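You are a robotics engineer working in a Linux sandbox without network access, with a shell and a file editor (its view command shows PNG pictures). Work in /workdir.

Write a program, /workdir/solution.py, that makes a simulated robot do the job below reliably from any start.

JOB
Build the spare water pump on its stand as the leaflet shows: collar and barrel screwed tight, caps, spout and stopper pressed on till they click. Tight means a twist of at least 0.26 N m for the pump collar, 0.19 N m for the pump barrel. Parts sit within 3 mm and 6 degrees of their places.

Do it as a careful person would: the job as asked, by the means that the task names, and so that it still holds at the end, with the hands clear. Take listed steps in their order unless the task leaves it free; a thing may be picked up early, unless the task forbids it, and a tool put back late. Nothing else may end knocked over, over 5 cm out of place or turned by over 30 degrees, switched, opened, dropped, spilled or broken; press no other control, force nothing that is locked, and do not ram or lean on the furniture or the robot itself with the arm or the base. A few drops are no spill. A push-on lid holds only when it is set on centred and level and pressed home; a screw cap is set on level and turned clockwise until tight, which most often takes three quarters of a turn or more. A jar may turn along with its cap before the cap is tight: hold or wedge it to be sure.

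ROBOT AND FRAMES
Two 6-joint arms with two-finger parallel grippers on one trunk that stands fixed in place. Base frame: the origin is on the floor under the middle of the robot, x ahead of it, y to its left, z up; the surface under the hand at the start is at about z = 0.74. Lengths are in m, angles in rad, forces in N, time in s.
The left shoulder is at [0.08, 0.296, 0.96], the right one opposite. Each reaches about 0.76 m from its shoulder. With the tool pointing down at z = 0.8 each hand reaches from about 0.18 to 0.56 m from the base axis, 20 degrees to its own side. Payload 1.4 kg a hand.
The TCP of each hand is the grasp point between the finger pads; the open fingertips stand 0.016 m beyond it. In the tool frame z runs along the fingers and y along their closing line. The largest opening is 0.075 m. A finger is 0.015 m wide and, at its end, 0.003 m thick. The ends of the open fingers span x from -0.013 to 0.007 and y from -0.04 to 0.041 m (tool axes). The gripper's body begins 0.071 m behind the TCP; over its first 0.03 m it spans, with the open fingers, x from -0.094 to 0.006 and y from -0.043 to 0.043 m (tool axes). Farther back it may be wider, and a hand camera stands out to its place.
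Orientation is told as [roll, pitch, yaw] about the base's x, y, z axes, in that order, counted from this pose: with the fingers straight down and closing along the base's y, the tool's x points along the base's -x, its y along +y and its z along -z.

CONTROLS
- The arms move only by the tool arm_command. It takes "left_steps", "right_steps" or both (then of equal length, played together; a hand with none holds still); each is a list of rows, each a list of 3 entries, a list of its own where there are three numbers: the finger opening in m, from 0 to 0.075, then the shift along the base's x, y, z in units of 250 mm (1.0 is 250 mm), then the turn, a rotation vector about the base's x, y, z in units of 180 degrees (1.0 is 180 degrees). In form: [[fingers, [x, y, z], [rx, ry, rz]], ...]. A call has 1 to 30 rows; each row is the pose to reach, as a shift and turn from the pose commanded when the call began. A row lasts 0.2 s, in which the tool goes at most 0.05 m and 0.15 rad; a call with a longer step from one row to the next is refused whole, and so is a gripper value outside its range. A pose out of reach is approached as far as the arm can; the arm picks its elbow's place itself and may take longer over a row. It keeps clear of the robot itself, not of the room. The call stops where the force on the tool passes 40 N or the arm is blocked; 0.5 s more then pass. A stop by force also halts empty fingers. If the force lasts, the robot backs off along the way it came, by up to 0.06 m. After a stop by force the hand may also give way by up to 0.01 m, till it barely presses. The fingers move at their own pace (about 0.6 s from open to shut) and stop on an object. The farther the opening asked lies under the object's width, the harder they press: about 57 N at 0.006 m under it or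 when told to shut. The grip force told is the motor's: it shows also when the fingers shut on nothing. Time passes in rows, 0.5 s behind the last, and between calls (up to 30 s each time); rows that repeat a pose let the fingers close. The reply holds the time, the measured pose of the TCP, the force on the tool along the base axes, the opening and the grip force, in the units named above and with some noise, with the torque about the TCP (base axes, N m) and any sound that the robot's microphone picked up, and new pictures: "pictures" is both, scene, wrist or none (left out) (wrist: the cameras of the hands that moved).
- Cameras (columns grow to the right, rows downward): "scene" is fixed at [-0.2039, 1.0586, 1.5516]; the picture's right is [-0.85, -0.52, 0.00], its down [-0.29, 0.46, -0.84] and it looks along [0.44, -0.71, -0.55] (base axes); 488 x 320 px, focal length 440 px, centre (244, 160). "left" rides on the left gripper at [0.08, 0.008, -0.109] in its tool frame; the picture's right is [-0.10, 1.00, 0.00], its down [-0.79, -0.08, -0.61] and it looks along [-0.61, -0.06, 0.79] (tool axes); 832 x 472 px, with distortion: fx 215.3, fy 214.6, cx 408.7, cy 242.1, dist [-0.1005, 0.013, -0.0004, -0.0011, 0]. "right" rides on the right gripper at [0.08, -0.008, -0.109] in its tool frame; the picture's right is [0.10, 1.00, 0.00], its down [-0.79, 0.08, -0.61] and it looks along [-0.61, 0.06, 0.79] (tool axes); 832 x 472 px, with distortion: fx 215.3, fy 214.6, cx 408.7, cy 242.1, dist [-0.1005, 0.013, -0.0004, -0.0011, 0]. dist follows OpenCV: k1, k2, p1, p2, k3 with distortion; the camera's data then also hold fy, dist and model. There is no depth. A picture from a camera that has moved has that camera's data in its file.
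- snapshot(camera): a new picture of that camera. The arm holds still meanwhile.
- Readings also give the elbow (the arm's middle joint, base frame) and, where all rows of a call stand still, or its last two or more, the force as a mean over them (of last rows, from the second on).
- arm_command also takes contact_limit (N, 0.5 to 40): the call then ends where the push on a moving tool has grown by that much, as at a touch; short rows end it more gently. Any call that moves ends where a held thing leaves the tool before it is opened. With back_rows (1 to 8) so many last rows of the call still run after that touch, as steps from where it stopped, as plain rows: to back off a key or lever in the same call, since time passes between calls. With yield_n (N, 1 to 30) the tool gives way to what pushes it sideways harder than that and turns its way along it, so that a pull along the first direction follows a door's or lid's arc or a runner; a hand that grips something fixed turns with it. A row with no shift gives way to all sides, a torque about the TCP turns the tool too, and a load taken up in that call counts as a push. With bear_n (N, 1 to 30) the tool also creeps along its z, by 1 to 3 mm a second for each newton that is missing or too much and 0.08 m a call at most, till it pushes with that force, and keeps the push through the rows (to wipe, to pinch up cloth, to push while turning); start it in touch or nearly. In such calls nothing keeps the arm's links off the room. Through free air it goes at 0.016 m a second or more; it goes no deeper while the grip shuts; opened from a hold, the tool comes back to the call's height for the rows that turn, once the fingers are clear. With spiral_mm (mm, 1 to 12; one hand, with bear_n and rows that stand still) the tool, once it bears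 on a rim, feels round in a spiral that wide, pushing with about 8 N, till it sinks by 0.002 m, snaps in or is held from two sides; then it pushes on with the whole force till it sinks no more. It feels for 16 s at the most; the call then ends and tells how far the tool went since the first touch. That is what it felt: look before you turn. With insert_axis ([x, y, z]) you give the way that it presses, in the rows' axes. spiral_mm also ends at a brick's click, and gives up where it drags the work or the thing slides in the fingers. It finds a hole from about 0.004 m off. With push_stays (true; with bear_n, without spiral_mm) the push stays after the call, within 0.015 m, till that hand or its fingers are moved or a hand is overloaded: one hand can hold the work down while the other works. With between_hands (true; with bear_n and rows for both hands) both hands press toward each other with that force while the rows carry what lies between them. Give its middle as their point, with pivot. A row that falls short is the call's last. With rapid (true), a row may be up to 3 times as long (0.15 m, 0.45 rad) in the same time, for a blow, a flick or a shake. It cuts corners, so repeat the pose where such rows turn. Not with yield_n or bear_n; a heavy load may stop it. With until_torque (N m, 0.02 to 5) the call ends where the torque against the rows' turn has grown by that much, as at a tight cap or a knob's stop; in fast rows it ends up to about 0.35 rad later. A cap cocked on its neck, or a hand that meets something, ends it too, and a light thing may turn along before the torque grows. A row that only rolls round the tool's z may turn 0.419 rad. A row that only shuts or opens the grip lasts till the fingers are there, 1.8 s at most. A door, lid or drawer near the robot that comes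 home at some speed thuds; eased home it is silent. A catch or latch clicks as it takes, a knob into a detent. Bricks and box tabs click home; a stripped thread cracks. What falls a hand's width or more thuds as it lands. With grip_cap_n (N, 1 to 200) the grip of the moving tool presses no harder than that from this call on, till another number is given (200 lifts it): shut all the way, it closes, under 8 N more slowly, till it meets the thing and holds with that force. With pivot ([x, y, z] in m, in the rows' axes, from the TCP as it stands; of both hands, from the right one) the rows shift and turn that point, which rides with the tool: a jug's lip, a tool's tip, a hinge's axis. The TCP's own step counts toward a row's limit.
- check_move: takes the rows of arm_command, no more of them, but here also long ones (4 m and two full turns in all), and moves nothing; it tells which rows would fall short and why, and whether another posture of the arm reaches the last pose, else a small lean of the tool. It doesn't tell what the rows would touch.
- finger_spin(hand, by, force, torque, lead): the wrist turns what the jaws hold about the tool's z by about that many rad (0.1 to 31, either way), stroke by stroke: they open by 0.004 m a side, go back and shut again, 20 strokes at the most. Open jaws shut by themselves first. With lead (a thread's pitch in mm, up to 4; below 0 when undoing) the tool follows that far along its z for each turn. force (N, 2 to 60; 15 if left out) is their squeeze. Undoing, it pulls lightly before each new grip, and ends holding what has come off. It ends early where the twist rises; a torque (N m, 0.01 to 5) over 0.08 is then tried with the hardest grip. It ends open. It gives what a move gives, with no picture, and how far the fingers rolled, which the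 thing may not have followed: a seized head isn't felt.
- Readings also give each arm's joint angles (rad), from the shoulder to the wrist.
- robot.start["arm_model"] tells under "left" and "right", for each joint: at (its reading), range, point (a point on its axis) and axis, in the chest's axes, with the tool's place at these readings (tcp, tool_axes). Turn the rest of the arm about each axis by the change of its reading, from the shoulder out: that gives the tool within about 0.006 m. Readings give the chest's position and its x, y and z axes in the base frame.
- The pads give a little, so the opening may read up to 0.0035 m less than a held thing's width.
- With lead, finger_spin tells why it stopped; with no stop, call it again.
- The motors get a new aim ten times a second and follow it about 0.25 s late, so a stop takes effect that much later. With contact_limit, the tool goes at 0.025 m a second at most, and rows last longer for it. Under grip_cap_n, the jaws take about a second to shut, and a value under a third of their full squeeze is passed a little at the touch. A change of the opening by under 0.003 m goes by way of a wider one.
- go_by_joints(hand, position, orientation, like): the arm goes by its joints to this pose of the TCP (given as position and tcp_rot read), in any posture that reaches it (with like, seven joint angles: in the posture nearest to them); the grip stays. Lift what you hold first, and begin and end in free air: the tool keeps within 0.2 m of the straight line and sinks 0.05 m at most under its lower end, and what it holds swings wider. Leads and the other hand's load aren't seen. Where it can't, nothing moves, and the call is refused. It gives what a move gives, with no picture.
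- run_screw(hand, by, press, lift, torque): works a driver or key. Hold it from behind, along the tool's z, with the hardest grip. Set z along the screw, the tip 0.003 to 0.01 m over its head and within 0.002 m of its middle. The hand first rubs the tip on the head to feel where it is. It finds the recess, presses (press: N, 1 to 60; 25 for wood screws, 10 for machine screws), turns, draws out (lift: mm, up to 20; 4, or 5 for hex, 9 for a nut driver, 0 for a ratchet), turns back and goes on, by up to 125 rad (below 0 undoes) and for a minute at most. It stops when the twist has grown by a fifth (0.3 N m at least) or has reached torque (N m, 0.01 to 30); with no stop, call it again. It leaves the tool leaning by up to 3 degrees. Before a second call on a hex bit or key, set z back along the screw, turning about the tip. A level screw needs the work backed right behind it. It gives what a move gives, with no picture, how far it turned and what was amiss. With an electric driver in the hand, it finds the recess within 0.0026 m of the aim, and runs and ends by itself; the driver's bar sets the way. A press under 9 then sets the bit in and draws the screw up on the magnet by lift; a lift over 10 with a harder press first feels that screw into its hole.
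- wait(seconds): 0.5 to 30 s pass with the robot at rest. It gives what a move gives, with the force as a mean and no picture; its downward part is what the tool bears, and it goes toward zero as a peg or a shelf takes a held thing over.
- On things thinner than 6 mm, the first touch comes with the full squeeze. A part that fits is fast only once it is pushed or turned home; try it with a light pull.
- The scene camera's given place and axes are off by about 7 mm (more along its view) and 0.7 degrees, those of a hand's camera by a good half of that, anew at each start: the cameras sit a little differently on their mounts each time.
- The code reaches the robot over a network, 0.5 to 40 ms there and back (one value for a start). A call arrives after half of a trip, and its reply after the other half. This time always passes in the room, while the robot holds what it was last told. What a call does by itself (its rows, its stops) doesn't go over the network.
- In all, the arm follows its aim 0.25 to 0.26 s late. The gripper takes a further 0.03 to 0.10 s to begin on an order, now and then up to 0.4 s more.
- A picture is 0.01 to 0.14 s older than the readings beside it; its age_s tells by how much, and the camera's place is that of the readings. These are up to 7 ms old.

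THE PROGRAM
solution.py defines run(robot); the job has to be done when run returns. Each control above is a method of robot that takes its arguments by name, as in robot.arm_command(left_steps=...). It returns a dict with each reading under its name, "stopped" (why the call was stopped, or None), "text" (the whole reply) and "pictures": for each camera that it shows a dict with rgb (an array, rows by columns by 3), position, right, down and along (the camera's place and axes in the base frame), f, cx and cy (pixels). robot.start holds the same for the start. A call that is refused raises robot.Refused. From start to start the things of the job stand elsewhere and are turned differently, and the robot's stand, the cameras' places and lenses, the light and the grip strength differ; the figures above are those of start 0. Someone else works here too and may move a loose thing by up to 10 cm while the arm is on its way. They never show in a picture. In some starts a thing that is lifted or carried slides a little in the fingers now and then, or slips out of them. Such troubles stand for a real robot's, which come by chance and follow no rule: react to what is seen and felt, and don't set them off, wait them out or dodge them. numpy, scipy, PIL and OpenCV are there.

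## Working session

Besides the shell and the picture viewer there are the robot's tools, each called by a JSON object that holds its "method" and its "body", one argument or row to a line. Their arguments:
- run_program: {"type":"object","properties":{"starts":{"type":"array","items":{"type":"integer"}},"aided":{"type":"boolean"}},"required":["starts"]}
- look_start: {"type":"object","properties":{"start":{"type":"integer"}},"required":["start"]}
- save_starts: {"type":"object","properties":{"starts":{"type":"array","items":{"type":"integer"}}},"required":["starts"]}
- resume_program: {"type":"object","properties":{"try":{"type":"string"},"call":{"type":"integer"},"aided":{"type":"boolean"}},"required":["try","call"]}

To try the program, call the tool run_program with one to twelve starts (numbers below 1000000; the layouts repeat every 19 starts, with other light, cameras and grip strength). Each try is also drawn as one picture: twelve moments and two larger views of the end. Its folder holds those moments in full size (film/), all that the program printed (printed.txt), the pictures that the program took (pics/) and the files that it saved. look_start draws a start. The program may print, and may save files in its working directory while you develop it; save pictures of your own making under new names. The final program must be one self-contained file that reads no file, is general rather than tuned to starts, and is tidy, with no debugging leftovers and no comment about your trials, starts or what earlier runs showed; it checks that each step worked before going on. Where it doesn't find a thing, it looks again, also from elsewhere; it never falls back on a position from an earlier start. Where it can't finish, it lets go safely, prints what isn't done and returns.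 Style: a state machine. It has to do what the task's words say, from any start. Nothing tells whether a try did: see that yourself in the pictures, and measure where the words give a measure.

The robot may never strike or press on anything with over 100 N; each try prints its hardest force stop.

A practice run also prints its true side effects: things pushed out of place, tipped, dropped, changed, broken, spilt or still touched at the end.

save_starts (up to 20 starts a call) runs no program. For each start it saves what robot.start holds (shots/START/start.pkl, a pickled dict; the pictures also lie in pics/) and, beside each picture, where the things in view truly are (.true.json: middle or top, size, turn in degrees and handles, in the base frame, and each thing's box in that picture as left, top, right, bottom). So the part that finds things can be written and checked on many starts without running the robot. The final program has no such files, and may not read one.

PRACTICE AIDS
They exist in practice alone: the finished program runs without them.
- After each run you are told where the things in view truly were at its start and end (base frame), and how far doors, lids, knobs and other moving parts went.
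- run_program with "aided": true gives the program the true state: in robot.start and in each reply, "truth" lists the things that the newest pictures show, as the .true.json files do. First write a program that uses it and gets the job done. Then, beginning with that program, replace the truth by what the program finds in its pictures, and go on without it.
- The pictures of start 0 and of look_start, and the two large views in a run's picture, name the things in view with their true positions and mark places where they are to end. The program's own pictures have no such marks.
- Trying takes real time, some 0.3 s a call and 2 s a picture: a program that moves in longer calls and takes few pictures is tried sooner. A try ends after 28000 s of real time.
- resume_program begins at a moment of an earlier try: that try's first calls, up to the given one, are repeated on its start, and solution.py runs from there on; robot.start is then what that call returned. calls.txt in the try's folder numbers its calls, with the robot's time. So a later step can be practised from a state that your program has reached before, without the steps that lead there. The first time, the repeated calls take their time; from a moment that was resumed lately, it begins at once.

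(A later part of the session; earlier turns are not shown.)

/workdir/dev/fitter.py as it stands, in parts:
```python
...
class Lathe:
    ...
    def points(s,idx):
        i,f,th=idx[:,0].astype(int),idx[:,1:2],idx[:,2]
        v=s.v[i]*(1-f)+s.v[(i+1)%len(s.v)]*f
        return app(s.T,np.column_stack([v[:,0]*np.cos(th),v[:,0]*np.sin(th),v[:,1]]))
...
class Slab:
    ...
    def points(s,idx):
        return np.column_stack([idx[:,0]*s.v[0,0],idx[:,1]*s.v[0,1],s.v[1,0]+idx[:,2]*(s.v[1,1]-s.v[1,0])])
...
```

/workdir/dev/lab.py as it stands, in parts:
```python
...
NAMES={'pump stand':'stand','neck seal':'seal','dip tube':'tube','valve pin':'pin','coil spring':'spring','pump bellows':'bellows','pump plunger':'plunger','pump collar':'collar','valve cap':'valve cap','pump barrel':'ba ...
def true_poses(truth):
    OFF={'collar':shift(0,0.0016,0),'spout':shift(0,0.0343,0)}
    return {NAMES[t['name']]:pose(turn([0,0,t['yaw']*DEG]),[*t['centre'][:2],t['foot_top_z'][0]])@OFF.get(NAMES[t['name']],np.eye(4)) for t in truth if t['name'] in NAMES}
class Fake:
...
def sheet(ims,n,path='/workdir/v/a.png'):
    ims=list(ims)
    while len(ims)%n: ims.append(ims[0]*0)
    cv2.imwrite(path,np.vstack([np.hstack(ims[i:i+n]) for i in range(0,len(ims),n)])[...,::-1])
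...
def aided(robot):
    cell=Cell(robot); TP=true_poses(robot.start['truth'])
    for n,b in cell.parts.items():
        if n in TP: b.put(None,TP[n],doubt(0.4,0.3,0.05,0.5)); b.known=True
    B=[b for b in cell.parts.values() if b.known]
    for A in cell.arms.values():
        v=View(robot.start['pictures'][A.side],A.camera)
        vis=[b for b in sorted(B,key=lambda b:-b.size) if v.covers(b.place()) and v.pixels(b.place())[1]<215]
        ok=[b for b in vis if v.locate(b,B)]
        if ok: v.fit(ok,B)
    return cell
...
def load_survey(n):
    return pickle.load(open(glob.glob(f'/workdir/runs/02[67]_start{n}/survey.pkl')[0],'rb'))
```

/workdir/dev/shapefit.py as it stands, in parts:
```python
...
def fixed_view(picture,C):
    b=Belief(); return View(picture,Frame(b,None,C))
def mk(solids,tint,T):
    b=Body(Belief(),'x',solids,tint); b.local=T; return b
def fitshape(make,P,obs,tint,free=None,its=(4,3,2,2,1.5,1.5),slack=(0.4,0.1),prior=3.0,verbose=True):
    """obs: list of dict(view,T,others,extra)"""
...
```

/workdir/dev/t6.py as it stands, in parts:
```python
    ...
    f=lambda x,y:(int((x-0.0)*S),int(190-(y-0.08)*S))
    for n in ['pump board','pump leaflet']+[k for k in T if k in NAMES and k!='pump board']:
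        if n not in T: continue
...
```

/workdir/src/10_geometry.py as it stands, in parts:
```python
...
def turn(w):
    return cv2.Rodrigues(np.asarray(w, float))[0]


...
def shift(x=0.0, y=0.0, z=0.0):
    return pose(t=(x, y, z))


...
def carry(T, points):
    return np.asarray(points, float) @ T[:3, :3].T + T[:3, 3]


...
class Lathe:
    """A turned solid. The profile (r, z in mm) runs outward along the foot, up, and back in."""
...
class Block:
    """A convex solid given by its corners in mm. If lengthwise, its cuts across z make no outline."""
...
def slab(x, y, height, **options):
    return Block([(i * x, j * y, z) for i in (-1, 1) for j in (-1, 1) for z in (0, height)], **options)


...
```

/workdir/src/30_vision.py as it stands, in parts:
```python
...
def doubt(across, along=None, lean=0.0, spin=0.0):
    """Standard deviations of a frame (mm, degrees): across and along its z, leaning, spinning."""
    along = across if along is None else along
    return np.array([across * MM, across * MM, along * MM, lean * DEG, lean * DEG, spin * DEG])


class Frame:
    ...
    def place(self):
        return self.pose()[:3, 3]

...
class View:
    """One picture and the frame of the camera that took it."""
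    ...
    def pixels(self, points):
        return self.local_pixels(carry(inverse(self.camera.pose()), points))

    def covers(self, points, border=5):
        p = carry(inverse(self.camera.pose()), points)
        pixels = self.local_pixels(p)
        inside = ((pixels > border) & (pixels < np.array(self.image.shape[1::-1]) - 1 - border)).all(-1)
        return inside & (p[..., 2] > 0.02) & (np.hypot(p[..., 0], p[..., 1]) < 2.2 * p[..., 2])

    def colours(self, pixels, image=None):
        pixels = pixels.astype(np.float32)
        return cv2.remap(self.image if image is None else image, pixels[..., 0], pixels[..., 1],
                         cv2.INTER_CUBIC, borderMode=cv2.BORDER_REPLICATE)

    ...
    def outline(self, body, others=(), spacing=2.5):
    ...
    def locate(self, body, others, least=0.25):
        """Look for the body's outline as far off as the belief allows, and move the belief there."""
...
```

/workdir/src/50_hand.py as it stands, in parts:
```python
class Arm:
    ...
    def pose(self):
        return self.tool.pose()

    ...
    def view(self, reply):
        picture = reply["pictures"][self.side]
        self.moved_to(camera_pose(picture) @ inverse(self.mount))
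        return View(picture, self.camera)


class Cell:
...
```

View /workdir/v/a.png

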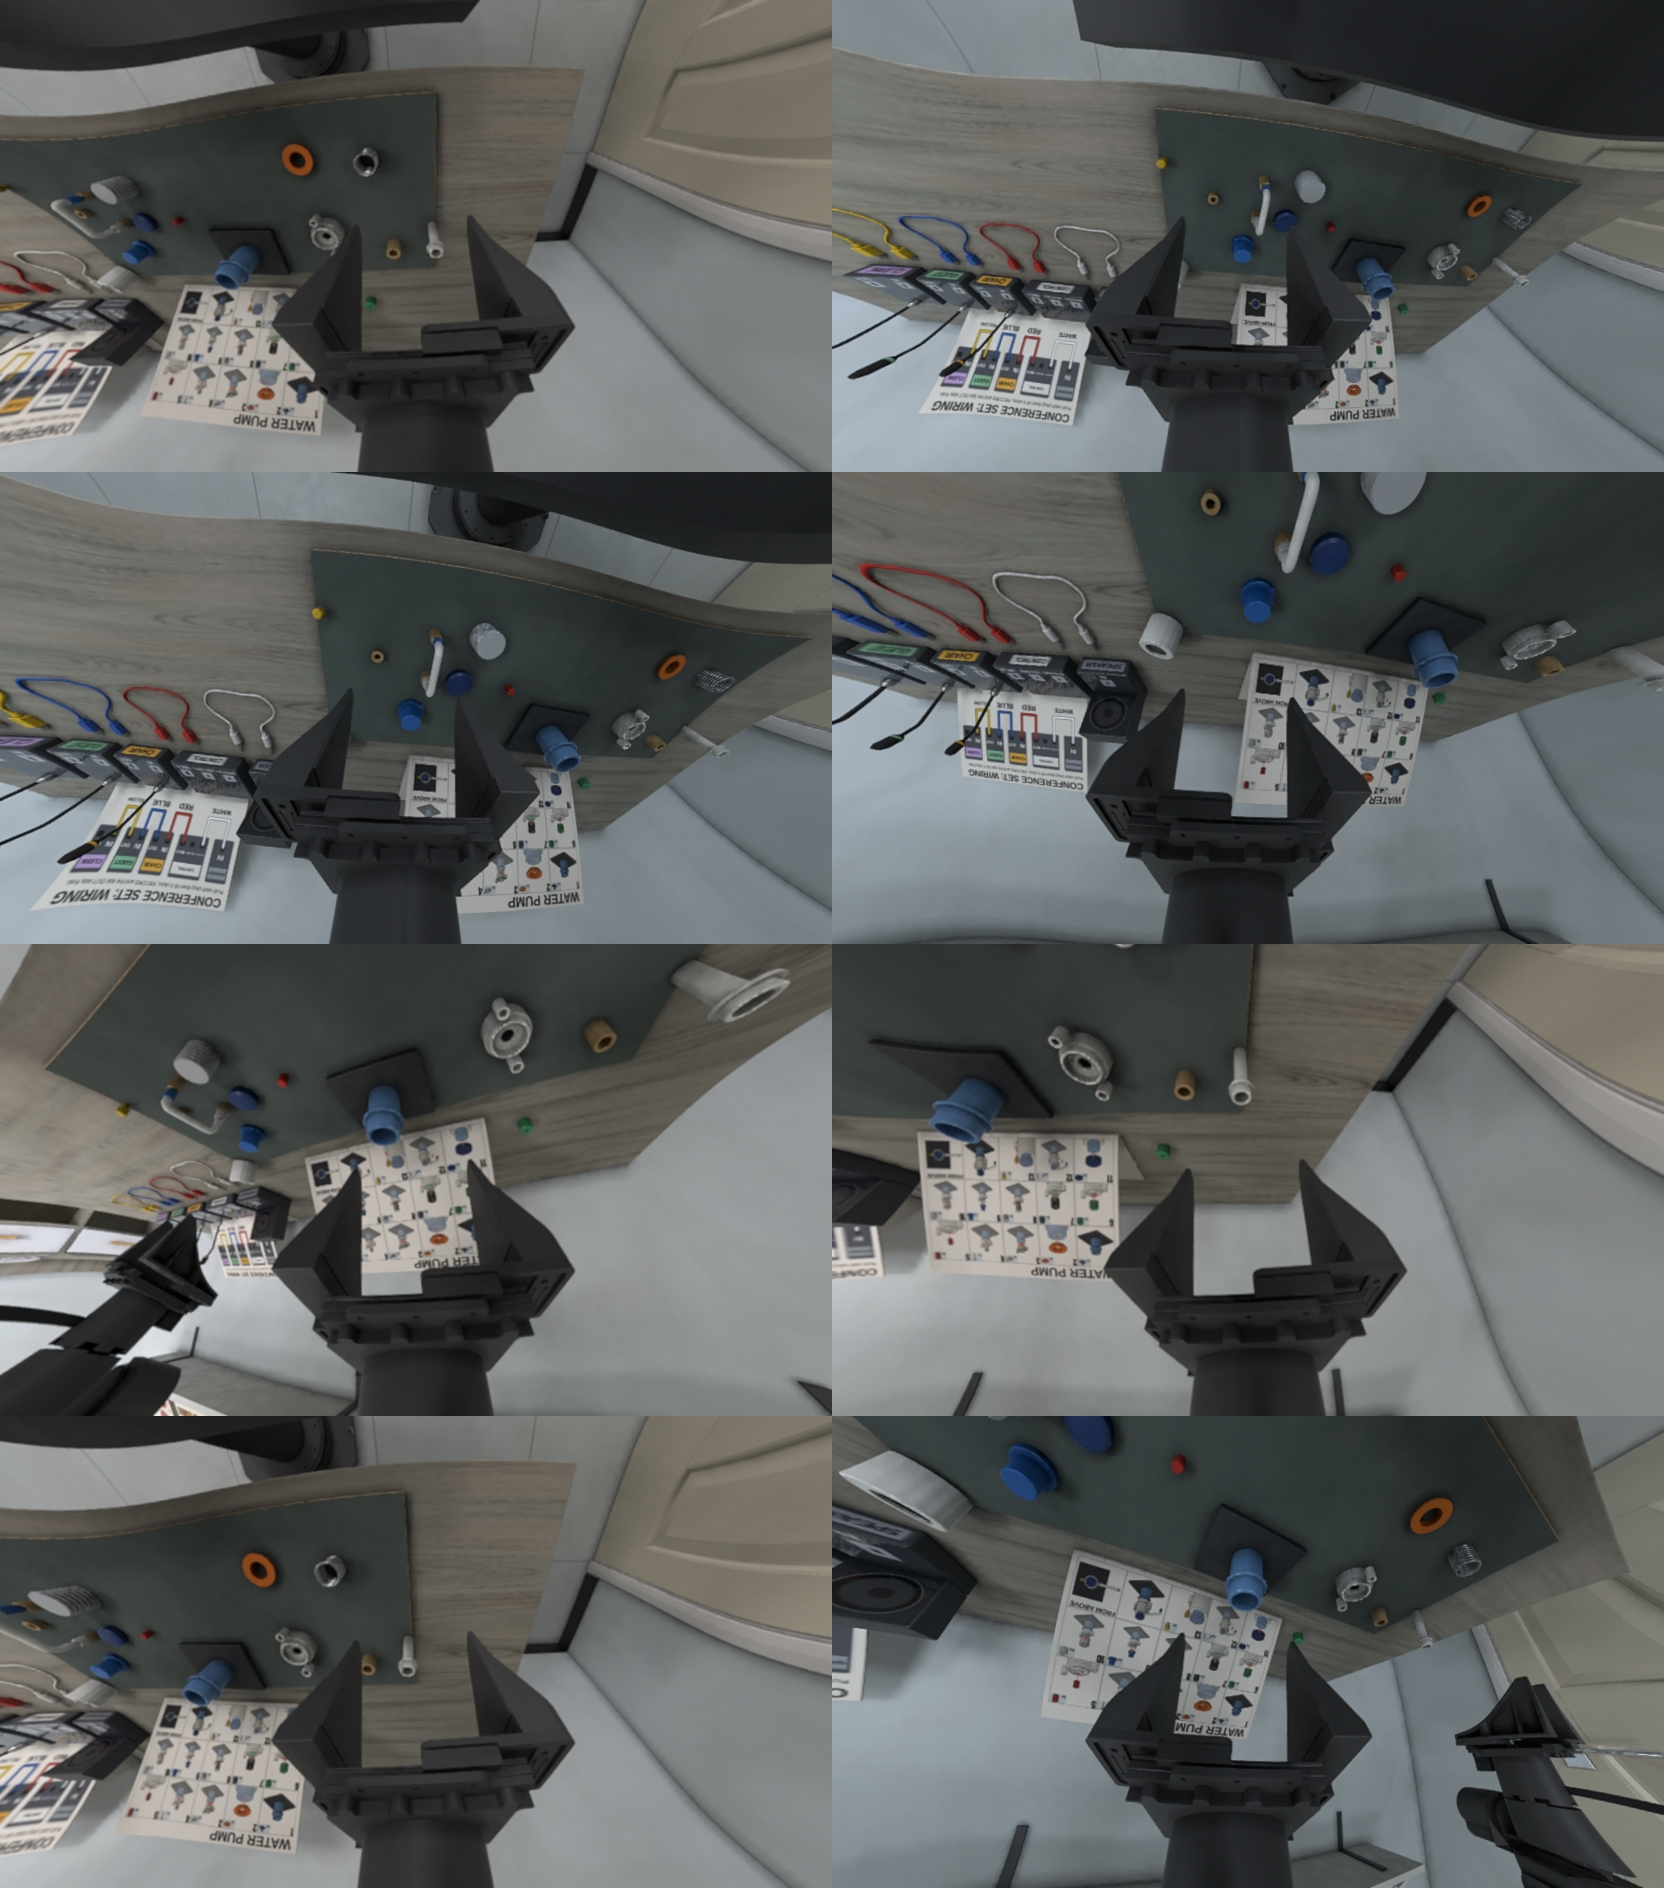

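```bash
cd /workdir/dev; cat > t11.py <<'E'
from lab import *
GREEN=(-1.0,0.2,0.2)
out={}
for s in range(19):
    st,log,T=load_survey(s); st=dict(st,truth=T); cell=Cell(Fake(st)); TP=true_poses(T); tl={NAMES.get(t['name']):t['tilt'] for t in T}
    B=[]
    for n,b in cell.parts.items():
        if tl[n]<3: b.put(None,TP[n],doubt(0.4,0.3,0.05,0.5)); b.known=True; B.append(b)
    pics=[(sd,st['pictures'][sd]) for sd in('left','right')]+[(l[0],l[2]) for l in log]
    res=[]
    for rep in range(2):
      for sd,p in pics:
        A=cell.arms[sd]; v=A.view({'pictures':{sd:p}})
        vis=[b for b in sorted(B,key=lambda b:-b.size) if v.covers(b.place()) and v.pixels(b.place())[1]<215]
        ok=[b for b in vis if v.locate(b,B)]
        ag=v.fit(ok,B) if ok else {}
        if rep: res.append((sd,p,A.camera.pose(),{b.name:a for b,a in ag.items()}))
    out[s]=(res,{b.name:b.pose() for b in B},T)
    print(s,[ '%d/%d'%(sum(a>0.5 for a in r[3].values()),len(r[3])) for r in res],{n:v for n,v in tl.items() if n and v>2})
    if s==0: print([t for t in T if t['name'] in('loudspeaker','pump leaflet')])
pickle.dump(out,open('calib.pkl','wb'))
E
time python3 t11.py
```

```text
Traceback (most recent call last):
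  File "/workdir/dev/t11.py", line 5, in <module>
    st,log,T=load_survey(s); st=dict(st,truth=T); cell=Cell(Fake(st)); TP=true_poses(T); tl={NAMES.get(t['name']):t['tilt'] for t in T}
                                                                                                                  ~^^^^^^^^
KeyError: 'tilt'

real	0m0.573s
user	0m0.343s
sys	0m0.090s
```

```bash
cd /workdir/dev; sed -i "s/t\['tilt'\] for t in T/t.get('tilt',0) for t in T/" t11.py; time python3 t11.py
```

```text
0 ['12/12', '10/10', '7/7', '5/5', '6/6', '2/2', '12/12', '9/9'] {}
[{'name': 'pump leaflet', 'centre': [0.665, 0.138, 0.873], 'size': [0.42, 0.193, 0.265], 'yaw': -90.0, 'tilt': 0, 'foot_top_z': [0.74, 1.005]}]
1 ['8/9', '8/8', '6/6', '4/4', '8/9', '5/5', '9/9', '7/7'] {}
2 ['10/11', '10/10', '8/8', '5/5', '6/7', '3/3', '8/9', '9/9'] {}
3 ['3/3', '4/4', '7/7', '6/6', '10/10', '3/4', '3/3', '8/8'] {'barrel': 16}
4 ['3/3', '8/8', '7/7', '6/6', '7/7', '3/3', '4/4', '6/6'] {'spring': 18, 'plunger': 17}
5 ['9/9', '6/6', '5/5', '6/7', '8/8', '6/6', '9/9', '8/8'] {}
6 ['6/6', '10/10', '5/5', '4/4', '6/6', '5/5', '7/7', '6/6'] {'collar': 14}
7 ['5/5', '8/8', '4/4', '7/7', '7/7', '6/6', '7/7', '8/8'] {}
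8 ['7/7', '6/6', '5/5', '6/7', '10/11', '8/8', '6/6', '10/11'] {}
9 ['1/1', '0/0', '2/2', '9/9', '9/9', '12/12', '3/3', '10/10'] {}
10 ['10/10', '9/9', '7/7', '4/4', '5/5', '3/3', '9/10', '6/6'] {'spring': 20}
11 ['9/9', '9/9', '7/7', '6/6', '10/10', '3/3', '5/6', '8/8'] {}
12 ['4/4', '5/5', '3/3', '7/7', '9/9', '6/6', '5/5', '10/10'] {'push cap': 19}
13 ['9/9', '7/7', '7/7', '5/5', '7/7', '5/5', '7/7', '9/9'] {}
14 ['1/1', '4/4', '4/4', '10/10', '9/9', '4/5', '3/3', '9/10'] {'collar': 14}
15 ['5/5', '5/5', '4/4', '9/9', '11/11', '8/8', '7/7', '10/10'] {}
16 ['7/7', '6/6', '6/6', '6/6', '9/9', '6/6', '7/7', '11/11'] {'barrel': 15}
17 ['4/5', '8/8', '7/7', '5/5', '8/8', '5/5', '4/4', '7/7'] {'barrel': 13}
18 ['10/10', '10/10', '9/9', '3/3', '6/6', '1/1', '6/8', '6/6'] {'bellows': 90, 'barrel': 11}
real	0m55.984s
user	0m53.458s
sys	0m0.983s
```

```bash
cd /workdir/dev; cat shapefit.py | cut -c1-260; cat >> lab.py <<'E'
class Fixed:
    def __init__(s,T): s.T=T
    def pose(s): return s.T
    def place(s): return s.T[:3,3]
E
cat > t12.py <<'E'
from lab import *
C=pickle.load(open('calib.pkl','rb')); ims=[]
for s in (3,12):
    res,P,T=C[s]; Bd=true_poses(T)['board']
    X,Y=np.meshgrid(np.arange(-0.45,0.45,0.001),np.arange(-0.2,0.2,0.001))
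    pts=carry(Bd,np.dstack([X,Y,0*X+0.009]))
    for k in (2,6):
        v=View(res[k][1],Fixed(res[k][2])); im=np.clip(v.colours(v.pixels(pts))*1.6,0,255).astype(np.uint8)*v.covers(pts)[...,None].astype(np.uint8)
        im[::50,::2]=255; im[::2,::50]=255; cv2.rectangle(im,(40,40),(860,360),(255,0,255)); ims.append(im)
sheet(ims,2)
E
python3 t12.py
```

```text
from lab import *
from scipy.spatial import cKDTree
def fixed_view(picture,C):
    b=Belief(); return View(picture,Frame(b,None,C))
def mk(solids,tint,T):
    b=Body(Belief(),'x',solids,tint); b.local=T; return b
def fitshape(make,P,obs,tint,free=None,its=(4,3,2,2,1.5,1.5),slack=(0.4,0.1),prior=3.0,verbose=True):
    """obs: list of dict(view,T,others,extra)"""
    P=dict(P); keys=list(free or P); P0=dict(P)
    for reach in its:
        H=np.eye(len(keys))/prior**2; g=np.array([P0[k]-P[k] for k in keys])/prior**2; keep=[]; res=[]
        for o in obs:
            v=o['view']; b=mk(make(P,o),tint,o['T']); O=v.outline(b,o.get('others',()),spacing=1.5)
            if len(O)<15: continue
            off,st=v.edges(O,reach); w=np.minimum(st/15,1)**2/(1+(off/(0.3*reach))**2)**2/0.4**2
            J=np.zeros((len(O),len(keys)))
            for j,k in enumerate(keys):
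                O2=v.outline(mk(make(dict(P,**{k:P[k]+0.2}),o),tint,o['T']),(),spacing=1.5)
                d,i=cKDTree(np.hstack([O2.points/MM,O2.normals])).query(np.hstack([O.points/MM,O.normals]))
                nn=unit(O2.normals[i]+O.normals)
                J[:,j]=np.where(d<2.5,((O2.pixels[i]-O.pixels)*nn).sum(1)/0.2,0)
            c=O.points.mean(0); Lv=v.levers(O.points,O.normals)@adjoint(pose(t=c))
            S=Lv.T@(Lv*w[:,None])+np.diag(1/np.array([slack[0]*MM]*3+[slack[1]*DEG]*2+[slack[-1]*DEG])**2)
            Cx=Lv.T@(J*w[:,None]); gl=Lv.T@(w*off)
            H+=J.T@(J*w[:,None])-Cx.T@np.linalg.solve(S,Cx); g+=J.T@(w*off)-Cx.T@np.linalg.solve(S,gl)
            keep.append((o,S,Cx,gl,c)); res.append(np.mean((abs(off)<0.7)&(st>4)))
        dx=np.linalg.solve(H,g)
        for k,d in zip(keys,dx): P[k]+=d
        for o,S,Cx,gl,c in keep:
            m=np.linalg.solve(S,gl-Cx@dx); o['T']=pose(t=m[:3])@about(c,m[3:])@o['T']
    if verbose:
        sd=np.sqrt(np.linalg.inv(H).diagonal())
        print('agree %.2f n=%d'%(np.mean(res),len(res)),' '.join('%s=%.2f(%.2f)'%(k,P[k],s) for k,s in zip(keys,sd)))
    return P
```

View /workdir/v/a.png

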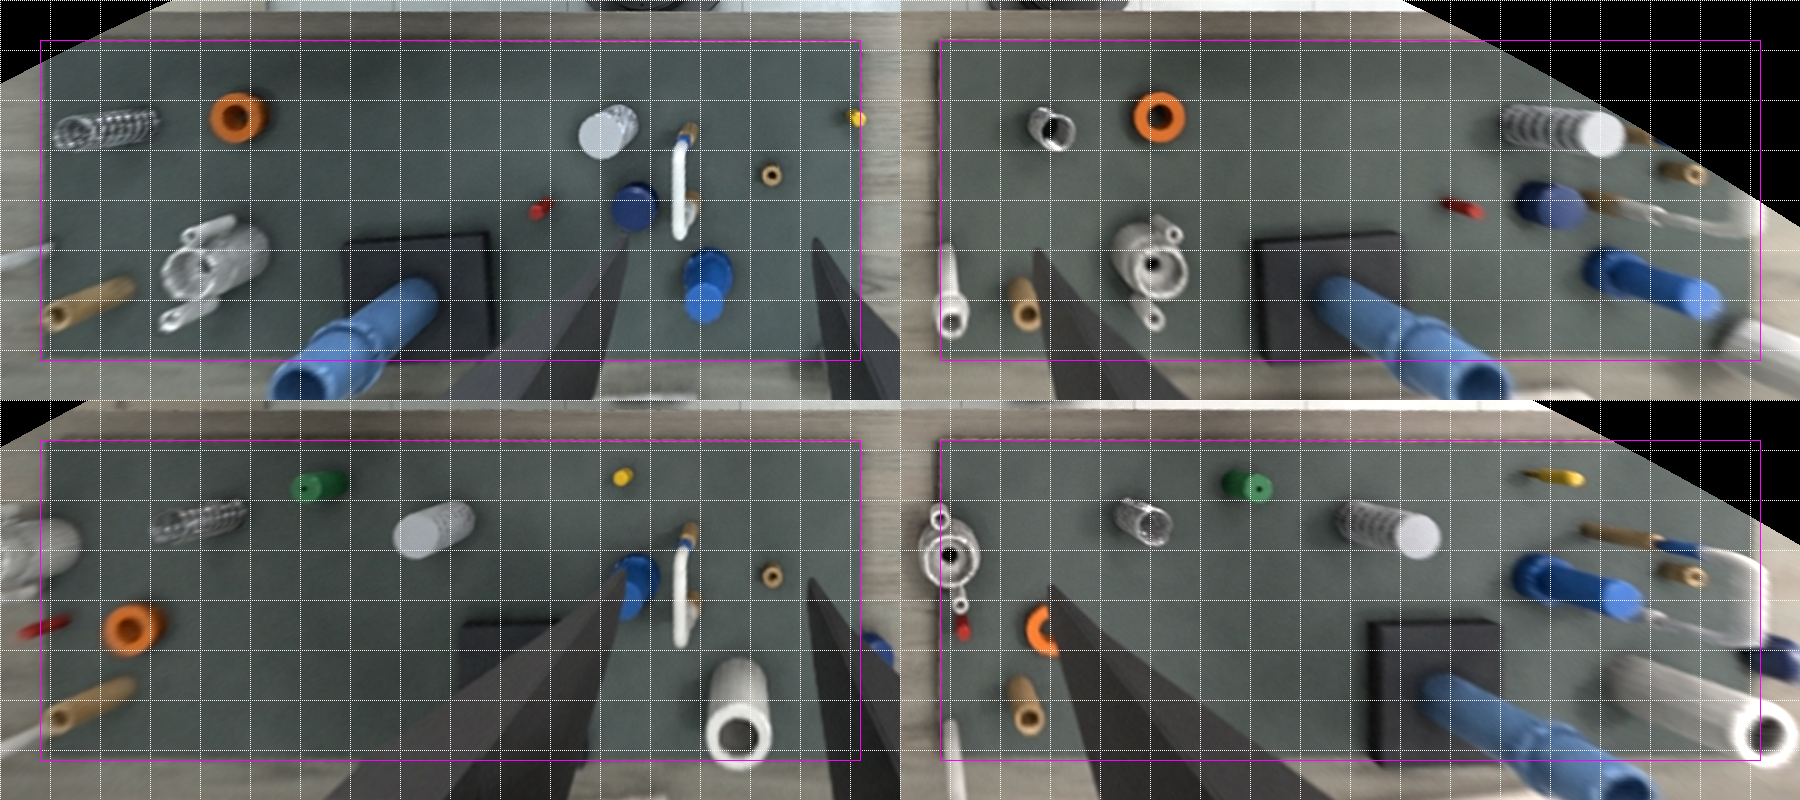

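```bash
cd /workdir/dev; cat > t13.py <<'E'
from shapefit import *
C=pickle.load(open('calib.pkl','rb'))
WOOD=(0.8,0.0,-0.7)
def others(s,P): return [mk(SHAPES[n][0],LIGHT,T) for n,T in P.items()]
obs=[]
for s in (0,1,3,5,8,11,12,13,16):
    res,P,T=C[s]; Bd=true_poses(T)['board']@shift(z=0.009)
    for k in (2,3,4,5,6,7): obs.append(dict(view=fixed_view(res[k][1],res[k][2]),T=Bd,others=others(s,P),s=s))
def post(P,o): return [Lathe([(0,0),(P['r'],0),(P['r'],P['h']),(0,P['h'])],shift(P['x']*MM,P['y']*MM))]
for P in (dict(x=-328,y=90,r=12,h=30),dict(x=320,y=-25,r=9,h=10),dict(x=240,y=0,r=9,h=14),dict(x=240,y=-70,r=6.5,h=30)):
    ob=[dict(o) for o in obs if o['view'].pixels(carry(o['T'],np.array([P['x'],P['y'],0])*MM))[1]<215]
    fitshape(post,P,ob,WOOD,slack=(0.1,0.01))
def board(P,o): return [slab(P['a'],P['b'],P['h']) if 0 else Block([(i*P['a'],j*P['b'],z) for i in(-1,1) for j in(-1,1) for z in(P['h']-0.5,P['h'])])]
fitshape(board,dict(a=410,b=160,h=0),[dict(o) for o in obs[::2]],DARK,slack=(0.1,0.01))
obs=[]
for s in (0,1,2,4,5,8,10,11,13):
    res,P,T=C[s]; t=[t for t in T if t['name']=='pump leaflet'][0]; Lf=pose(turn([0,0,t['yaw']*DEG]),[*t['centre'][:2],0.74])
    for k in (0,2,3,4,5,6,7): obs.append(dict(view=fixed_view(res[k][1],res[k][2]),T=Lf,others=others(s,P),s=s))
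def leaf(P,o): return [Block([(i*P['w'],y+d,z) for i in(-1,1) for y,z in((P['y0'],P['z0']),(P['y1'],P['z1'])) for d in(0,0.5)])]
P=dict(w=210,y0=-96,z0=2,y1=30,z1=264)
for y1 in (0,20,40,60): P2=fitshape(leaf,dict(P,y1=y1),[dict(o) for o in obs[::3]],LIGHT,its=(8,6,4,2,1.5),slack=(1,0.3),prior=30)
E
time python3 t13.py
```

```text
agree 0.86 n=27 x=-330.56(0.05) y=90.15(0.07) r=13.00(0.03) h=30.09(0.11)
agree 0.68 n=21 x=320.61(0.06) y=-29.25(0.08) r=9.03(0.05) h=11.36(0.18)
agree 0.67 n=32 x=240.39(0.08) y=0.25(0.07) r=10.61(0.05) h=16.37(0.38)
agree 0.66 n=27 x=240.27(0.09) y=-69.95(0.06) r=8.00(0.04) h=29.19(0.29)
agree 0.72 n=27 a=409.50(0.05) b=158.96(0.02) h=-0.27(0.04)
agree 0.52 n=21 w=206.67(0.17) y0=-98.80(0.36) z0=6.43(0.33) y1=27.32(0.50) z1=264.22(0.24)
agree 0.65 n=21 w=207.35(0.16) y0=-98.93(0.34) z0=6.52(0.32) y1=43.99(0.43) z1=264.90(0.24)
agree 0.76 n=21 w=210.59(0.15) y0=-96.34(0.34) z0=4.23(0.31) y1=54.48(0.42) z1=265.53(0.22)
agree 0.76 n=21 w=210.66(0.15) y0=-96.26(0.34) z0=4.10(0.31) y1=54.85(0.42) z1=265.37(0.23)
real	0m12.811s
user	0m11.975s
sys	0m0.591s
```

```bash
cd /workdir/dev; cat > t14.py <<'E'
from shapefit import *
C=pickle.load(open('calib.pkl','rb')); S={}
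rng=np.random.default_rng(0)
for s in range(19):
    res,P,T=C[s]; Bd=true_poses(T)['board']@shift(z=0.009); O={n:mk(SHAPES[n][0],LIGHT,Tn) for n,Tn in P.items()}
    O['holder']=mk([Lathe([(0,0),(13,0),(13,30),(0,30)])],LIGHT,Bd@shift(-0.3305,0.09))
    for sd,p,Cam,ag in res:
        v=fixed_view(p,Cam)
        def sample(pts):
            px=v.pixels(pts); k=v.covers(pts)&(px[:,1]<205)
            return v.colours(px[k][None])[0] if k.sum()>20 else None
        b=sample(carry(Bd,rng.uniform([-0.4,-0.15,0],[0.4,0.15,0],(2000,3))))
        if b is None: continue
        ref=np.median(b,0); S.setdefault('ref',[]).append(ref[None]); S.setdefault('board',[]).append(b/ref)
        q=rng.uniform([-0.55,-0.17,-0.009],[0.48,0.3,-0.009],(2000,3)); q=q[(abs(q[:,0])>0.42)|(q[:,1]>0.17)&(abs(q[:,0])>0.3)]
        t=sample(carry(Bd,q))
        if t is not None: S.setdefault('table',[]).append(t/ref)
        for n,b in O.items():
            o=v.outline(b,list(O.values()))
            if len(o)<0.8*o.total or o.pixels[:,1].max()>205: continue
            c=v.colours((o.pixels-2.0*o.normals)[None])[0]
            if n=='stand': c=c[o.points[:,2]>0.77]
            S.setdefault(n,[]).append(c/ref)
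R=np.vstack(S.pop('ref')); print('ref',np.percentile(R,[0,10,50,90,100],axis=0).T, np.percentile(R[:,0]/R[:,1],[0,50,100]),np.percentile(R[:,2]/R[:,1],[0,50,100]))
def f(c):
    l=np.log(np.maximum(c,0)+0.15); return np.column_stack([l[:,0]-l[:,1],l[:,2]-l[:,1],l.mean(1)-np.log(1.15)])
for n,L in S.items():
    A=f(np.vstack(L)); M=np.array([np.median(f(c),0) for c in L])
    print('%-10s'%n,len(L),'pix',' | '.join(' '.join('%5.2f'%x for x in r) for r in np.percentile(A,[10,50,90],axis=0).T),'  med',' | '.join(' '.join('%5.2f'%x for x in r) for r in np.percentile(M,[2,98],axis=0).T))
E
time python3 t14.py
```

```text
ref [[32.8425 39.979  46.0175 55.2605 63.3508]
 [38.3107 43.0808 51.6368 61.3571 71.3761]
 [34.0127 40.0031 48.2128 59.084  67.0353]] [0.8506 0.8961 1.0015] [0.8813 0.9367 1.0122]
board      152 pix -0.03  0.00  0.07 | -0.03 -0.00  0.06 | -0.32  0.00  0.20   med -0.01  0.02 | -0.02  0.01 | -0.00  0.00
table      151 pix  0.10  0.12  0.15 | -0.07 -0.05 -0.03 |  0.26  0.45  0.60   med  0.11  0.15 | -0.07 -0.02 |  0.26  0.62
seal       63 pix  0.64  0.67  0.72 | -0.81 -0.70 -0.58 | -0.39  0.18  0.31   med  0.63  0.71 | -0.79 -0.51 | -0.19  0.33
tube       40 pix  0.08  0.10  0.12 | -0.02  0.01  0.03 |  0.26  0.68  0.98   med  0.08  0.12 | -0.01  0.04 |  0.34  0.90
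pin        66 pix  0.98  1.11  1.25 | -0.13 -0.08 -0.04 | -0.91 -0.37  0.03   med  0.96  1.22 | -0.13 -0.05 | -0.90 -0.00
bellows    57 pix  0.05  0.08  0.09 |  0.03  0.05  0.07 | -0.05  0.56  0.84   med  0.06  0.09 |  0.03  0.07 |  0.01  0.84
plunger    55 pix -0.63 -0.49 -0.31 |  0.44  0.51  0.56 | -0.70 -0.07  0.29   med -0.58 -0.29 |  0.44  0.55 | -0.45  0.28
valve cap  57 pix -0.67 -0.53 -0.42 | -0.42 -0.34 -0.29 | -0.71  0.06  0.19   med -0.59 -0.41 | -0.37 -0.28 | -0.11  0.21
push cap   57 pix -0.33 -0.17 -0.08 |  0.35  0.45  0.55 | -1.22 -0.31 -0.08   med -0.24 -0.07 |  0.32  0.51 | -0.51 -0.15
spout      55 pix -0.14  0.10  0.13 | -0.03  0.02  0.34 | -0.18  0.61  1.05   med  0.08  0.11 | -0.01  0.04 |  0.26  1.03
stopper    60 pix  0.23  0.28  0.31 | -1.21 -0.97 -0.71 | -0.64 -0.02  0.56   med  0.22  0.32 | -1.16 -0.70 | -0.55  0.54
spring     47 pix  0.03  0.07  0.10 | -0.01  0.02  0.05 | -0.28  0.15  0.56   med  0.06  0.10 | -0.01  0.04 | -0.09  0.35
stand      42 pix -0.20 -0.17 -0.10 |  0.22  0.28  0.31 |  0.06  0.43  0.64   med -0.19 -0.12 |  0.23  0.30 |  0.25  0.61
barrel     37 pix  0.08  0.10  0.12 | -0.01  0.02  0.04 |  0.20  0.89  1.07   med  0.08  0.12 | -0.01  0.04 |  0.73  1.12
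collar     45 pix  0.07  0.10  0.12 | -0.01  0.01  0.03 |  0.13  0.55  0.85   med  0.08  0.11 | -0.01  0.03 |  0.19  0.76
holder     37 pix  0.22  0.26  0.29 | -0.30 -0.25 -0.21 | -0.19  0.22  0.48   med  0.24  0.28 | -0.28 -0.23 | -0.06  0.37
real	0m4.180s
user	0m3.959s
sys	0m0.124s
```

```bash
cd /workdir/dev; cat > t15.py <<'E'
from shapefit import *
C=pickle.load(open('calib.pkl','rb')); ims=[]
for s,n in ((18,'bellows'),(18,'barrel'),(4,'spring'),(14,'collar'),(9,'tube')):
    res,P,T=C[s]; c=np.array([t for t in T if NAMES.get(t['name'])==n][0]['centre']); row=[]
    for sd,p,Cam,ag in res:
        v=fixed_view(p,Cam)
        if v.covers(c,20): row.append((np.linalg.norm(c-Cam[:3,3])+(v.pixels(c)[1]>215)*0.2,cv2.resize(cv2.getRectSubPix(np.clip(v.image*1.5,0,255).astype(np.uint8),(80,80),tuple(v.pixels(c))),(320,320),interpolation=cv2.INTER_CUBIC)))
    row=[r[1] for r in sorted(row,key=lambda r:r[0])][:3]; ims+=row+[row[0]*0]*(3-len(row))
sheet([ims[i*3+j] for j in range(3) for i in range(5)],5)
E
python3 t15.py
```

```text
(no output)
```

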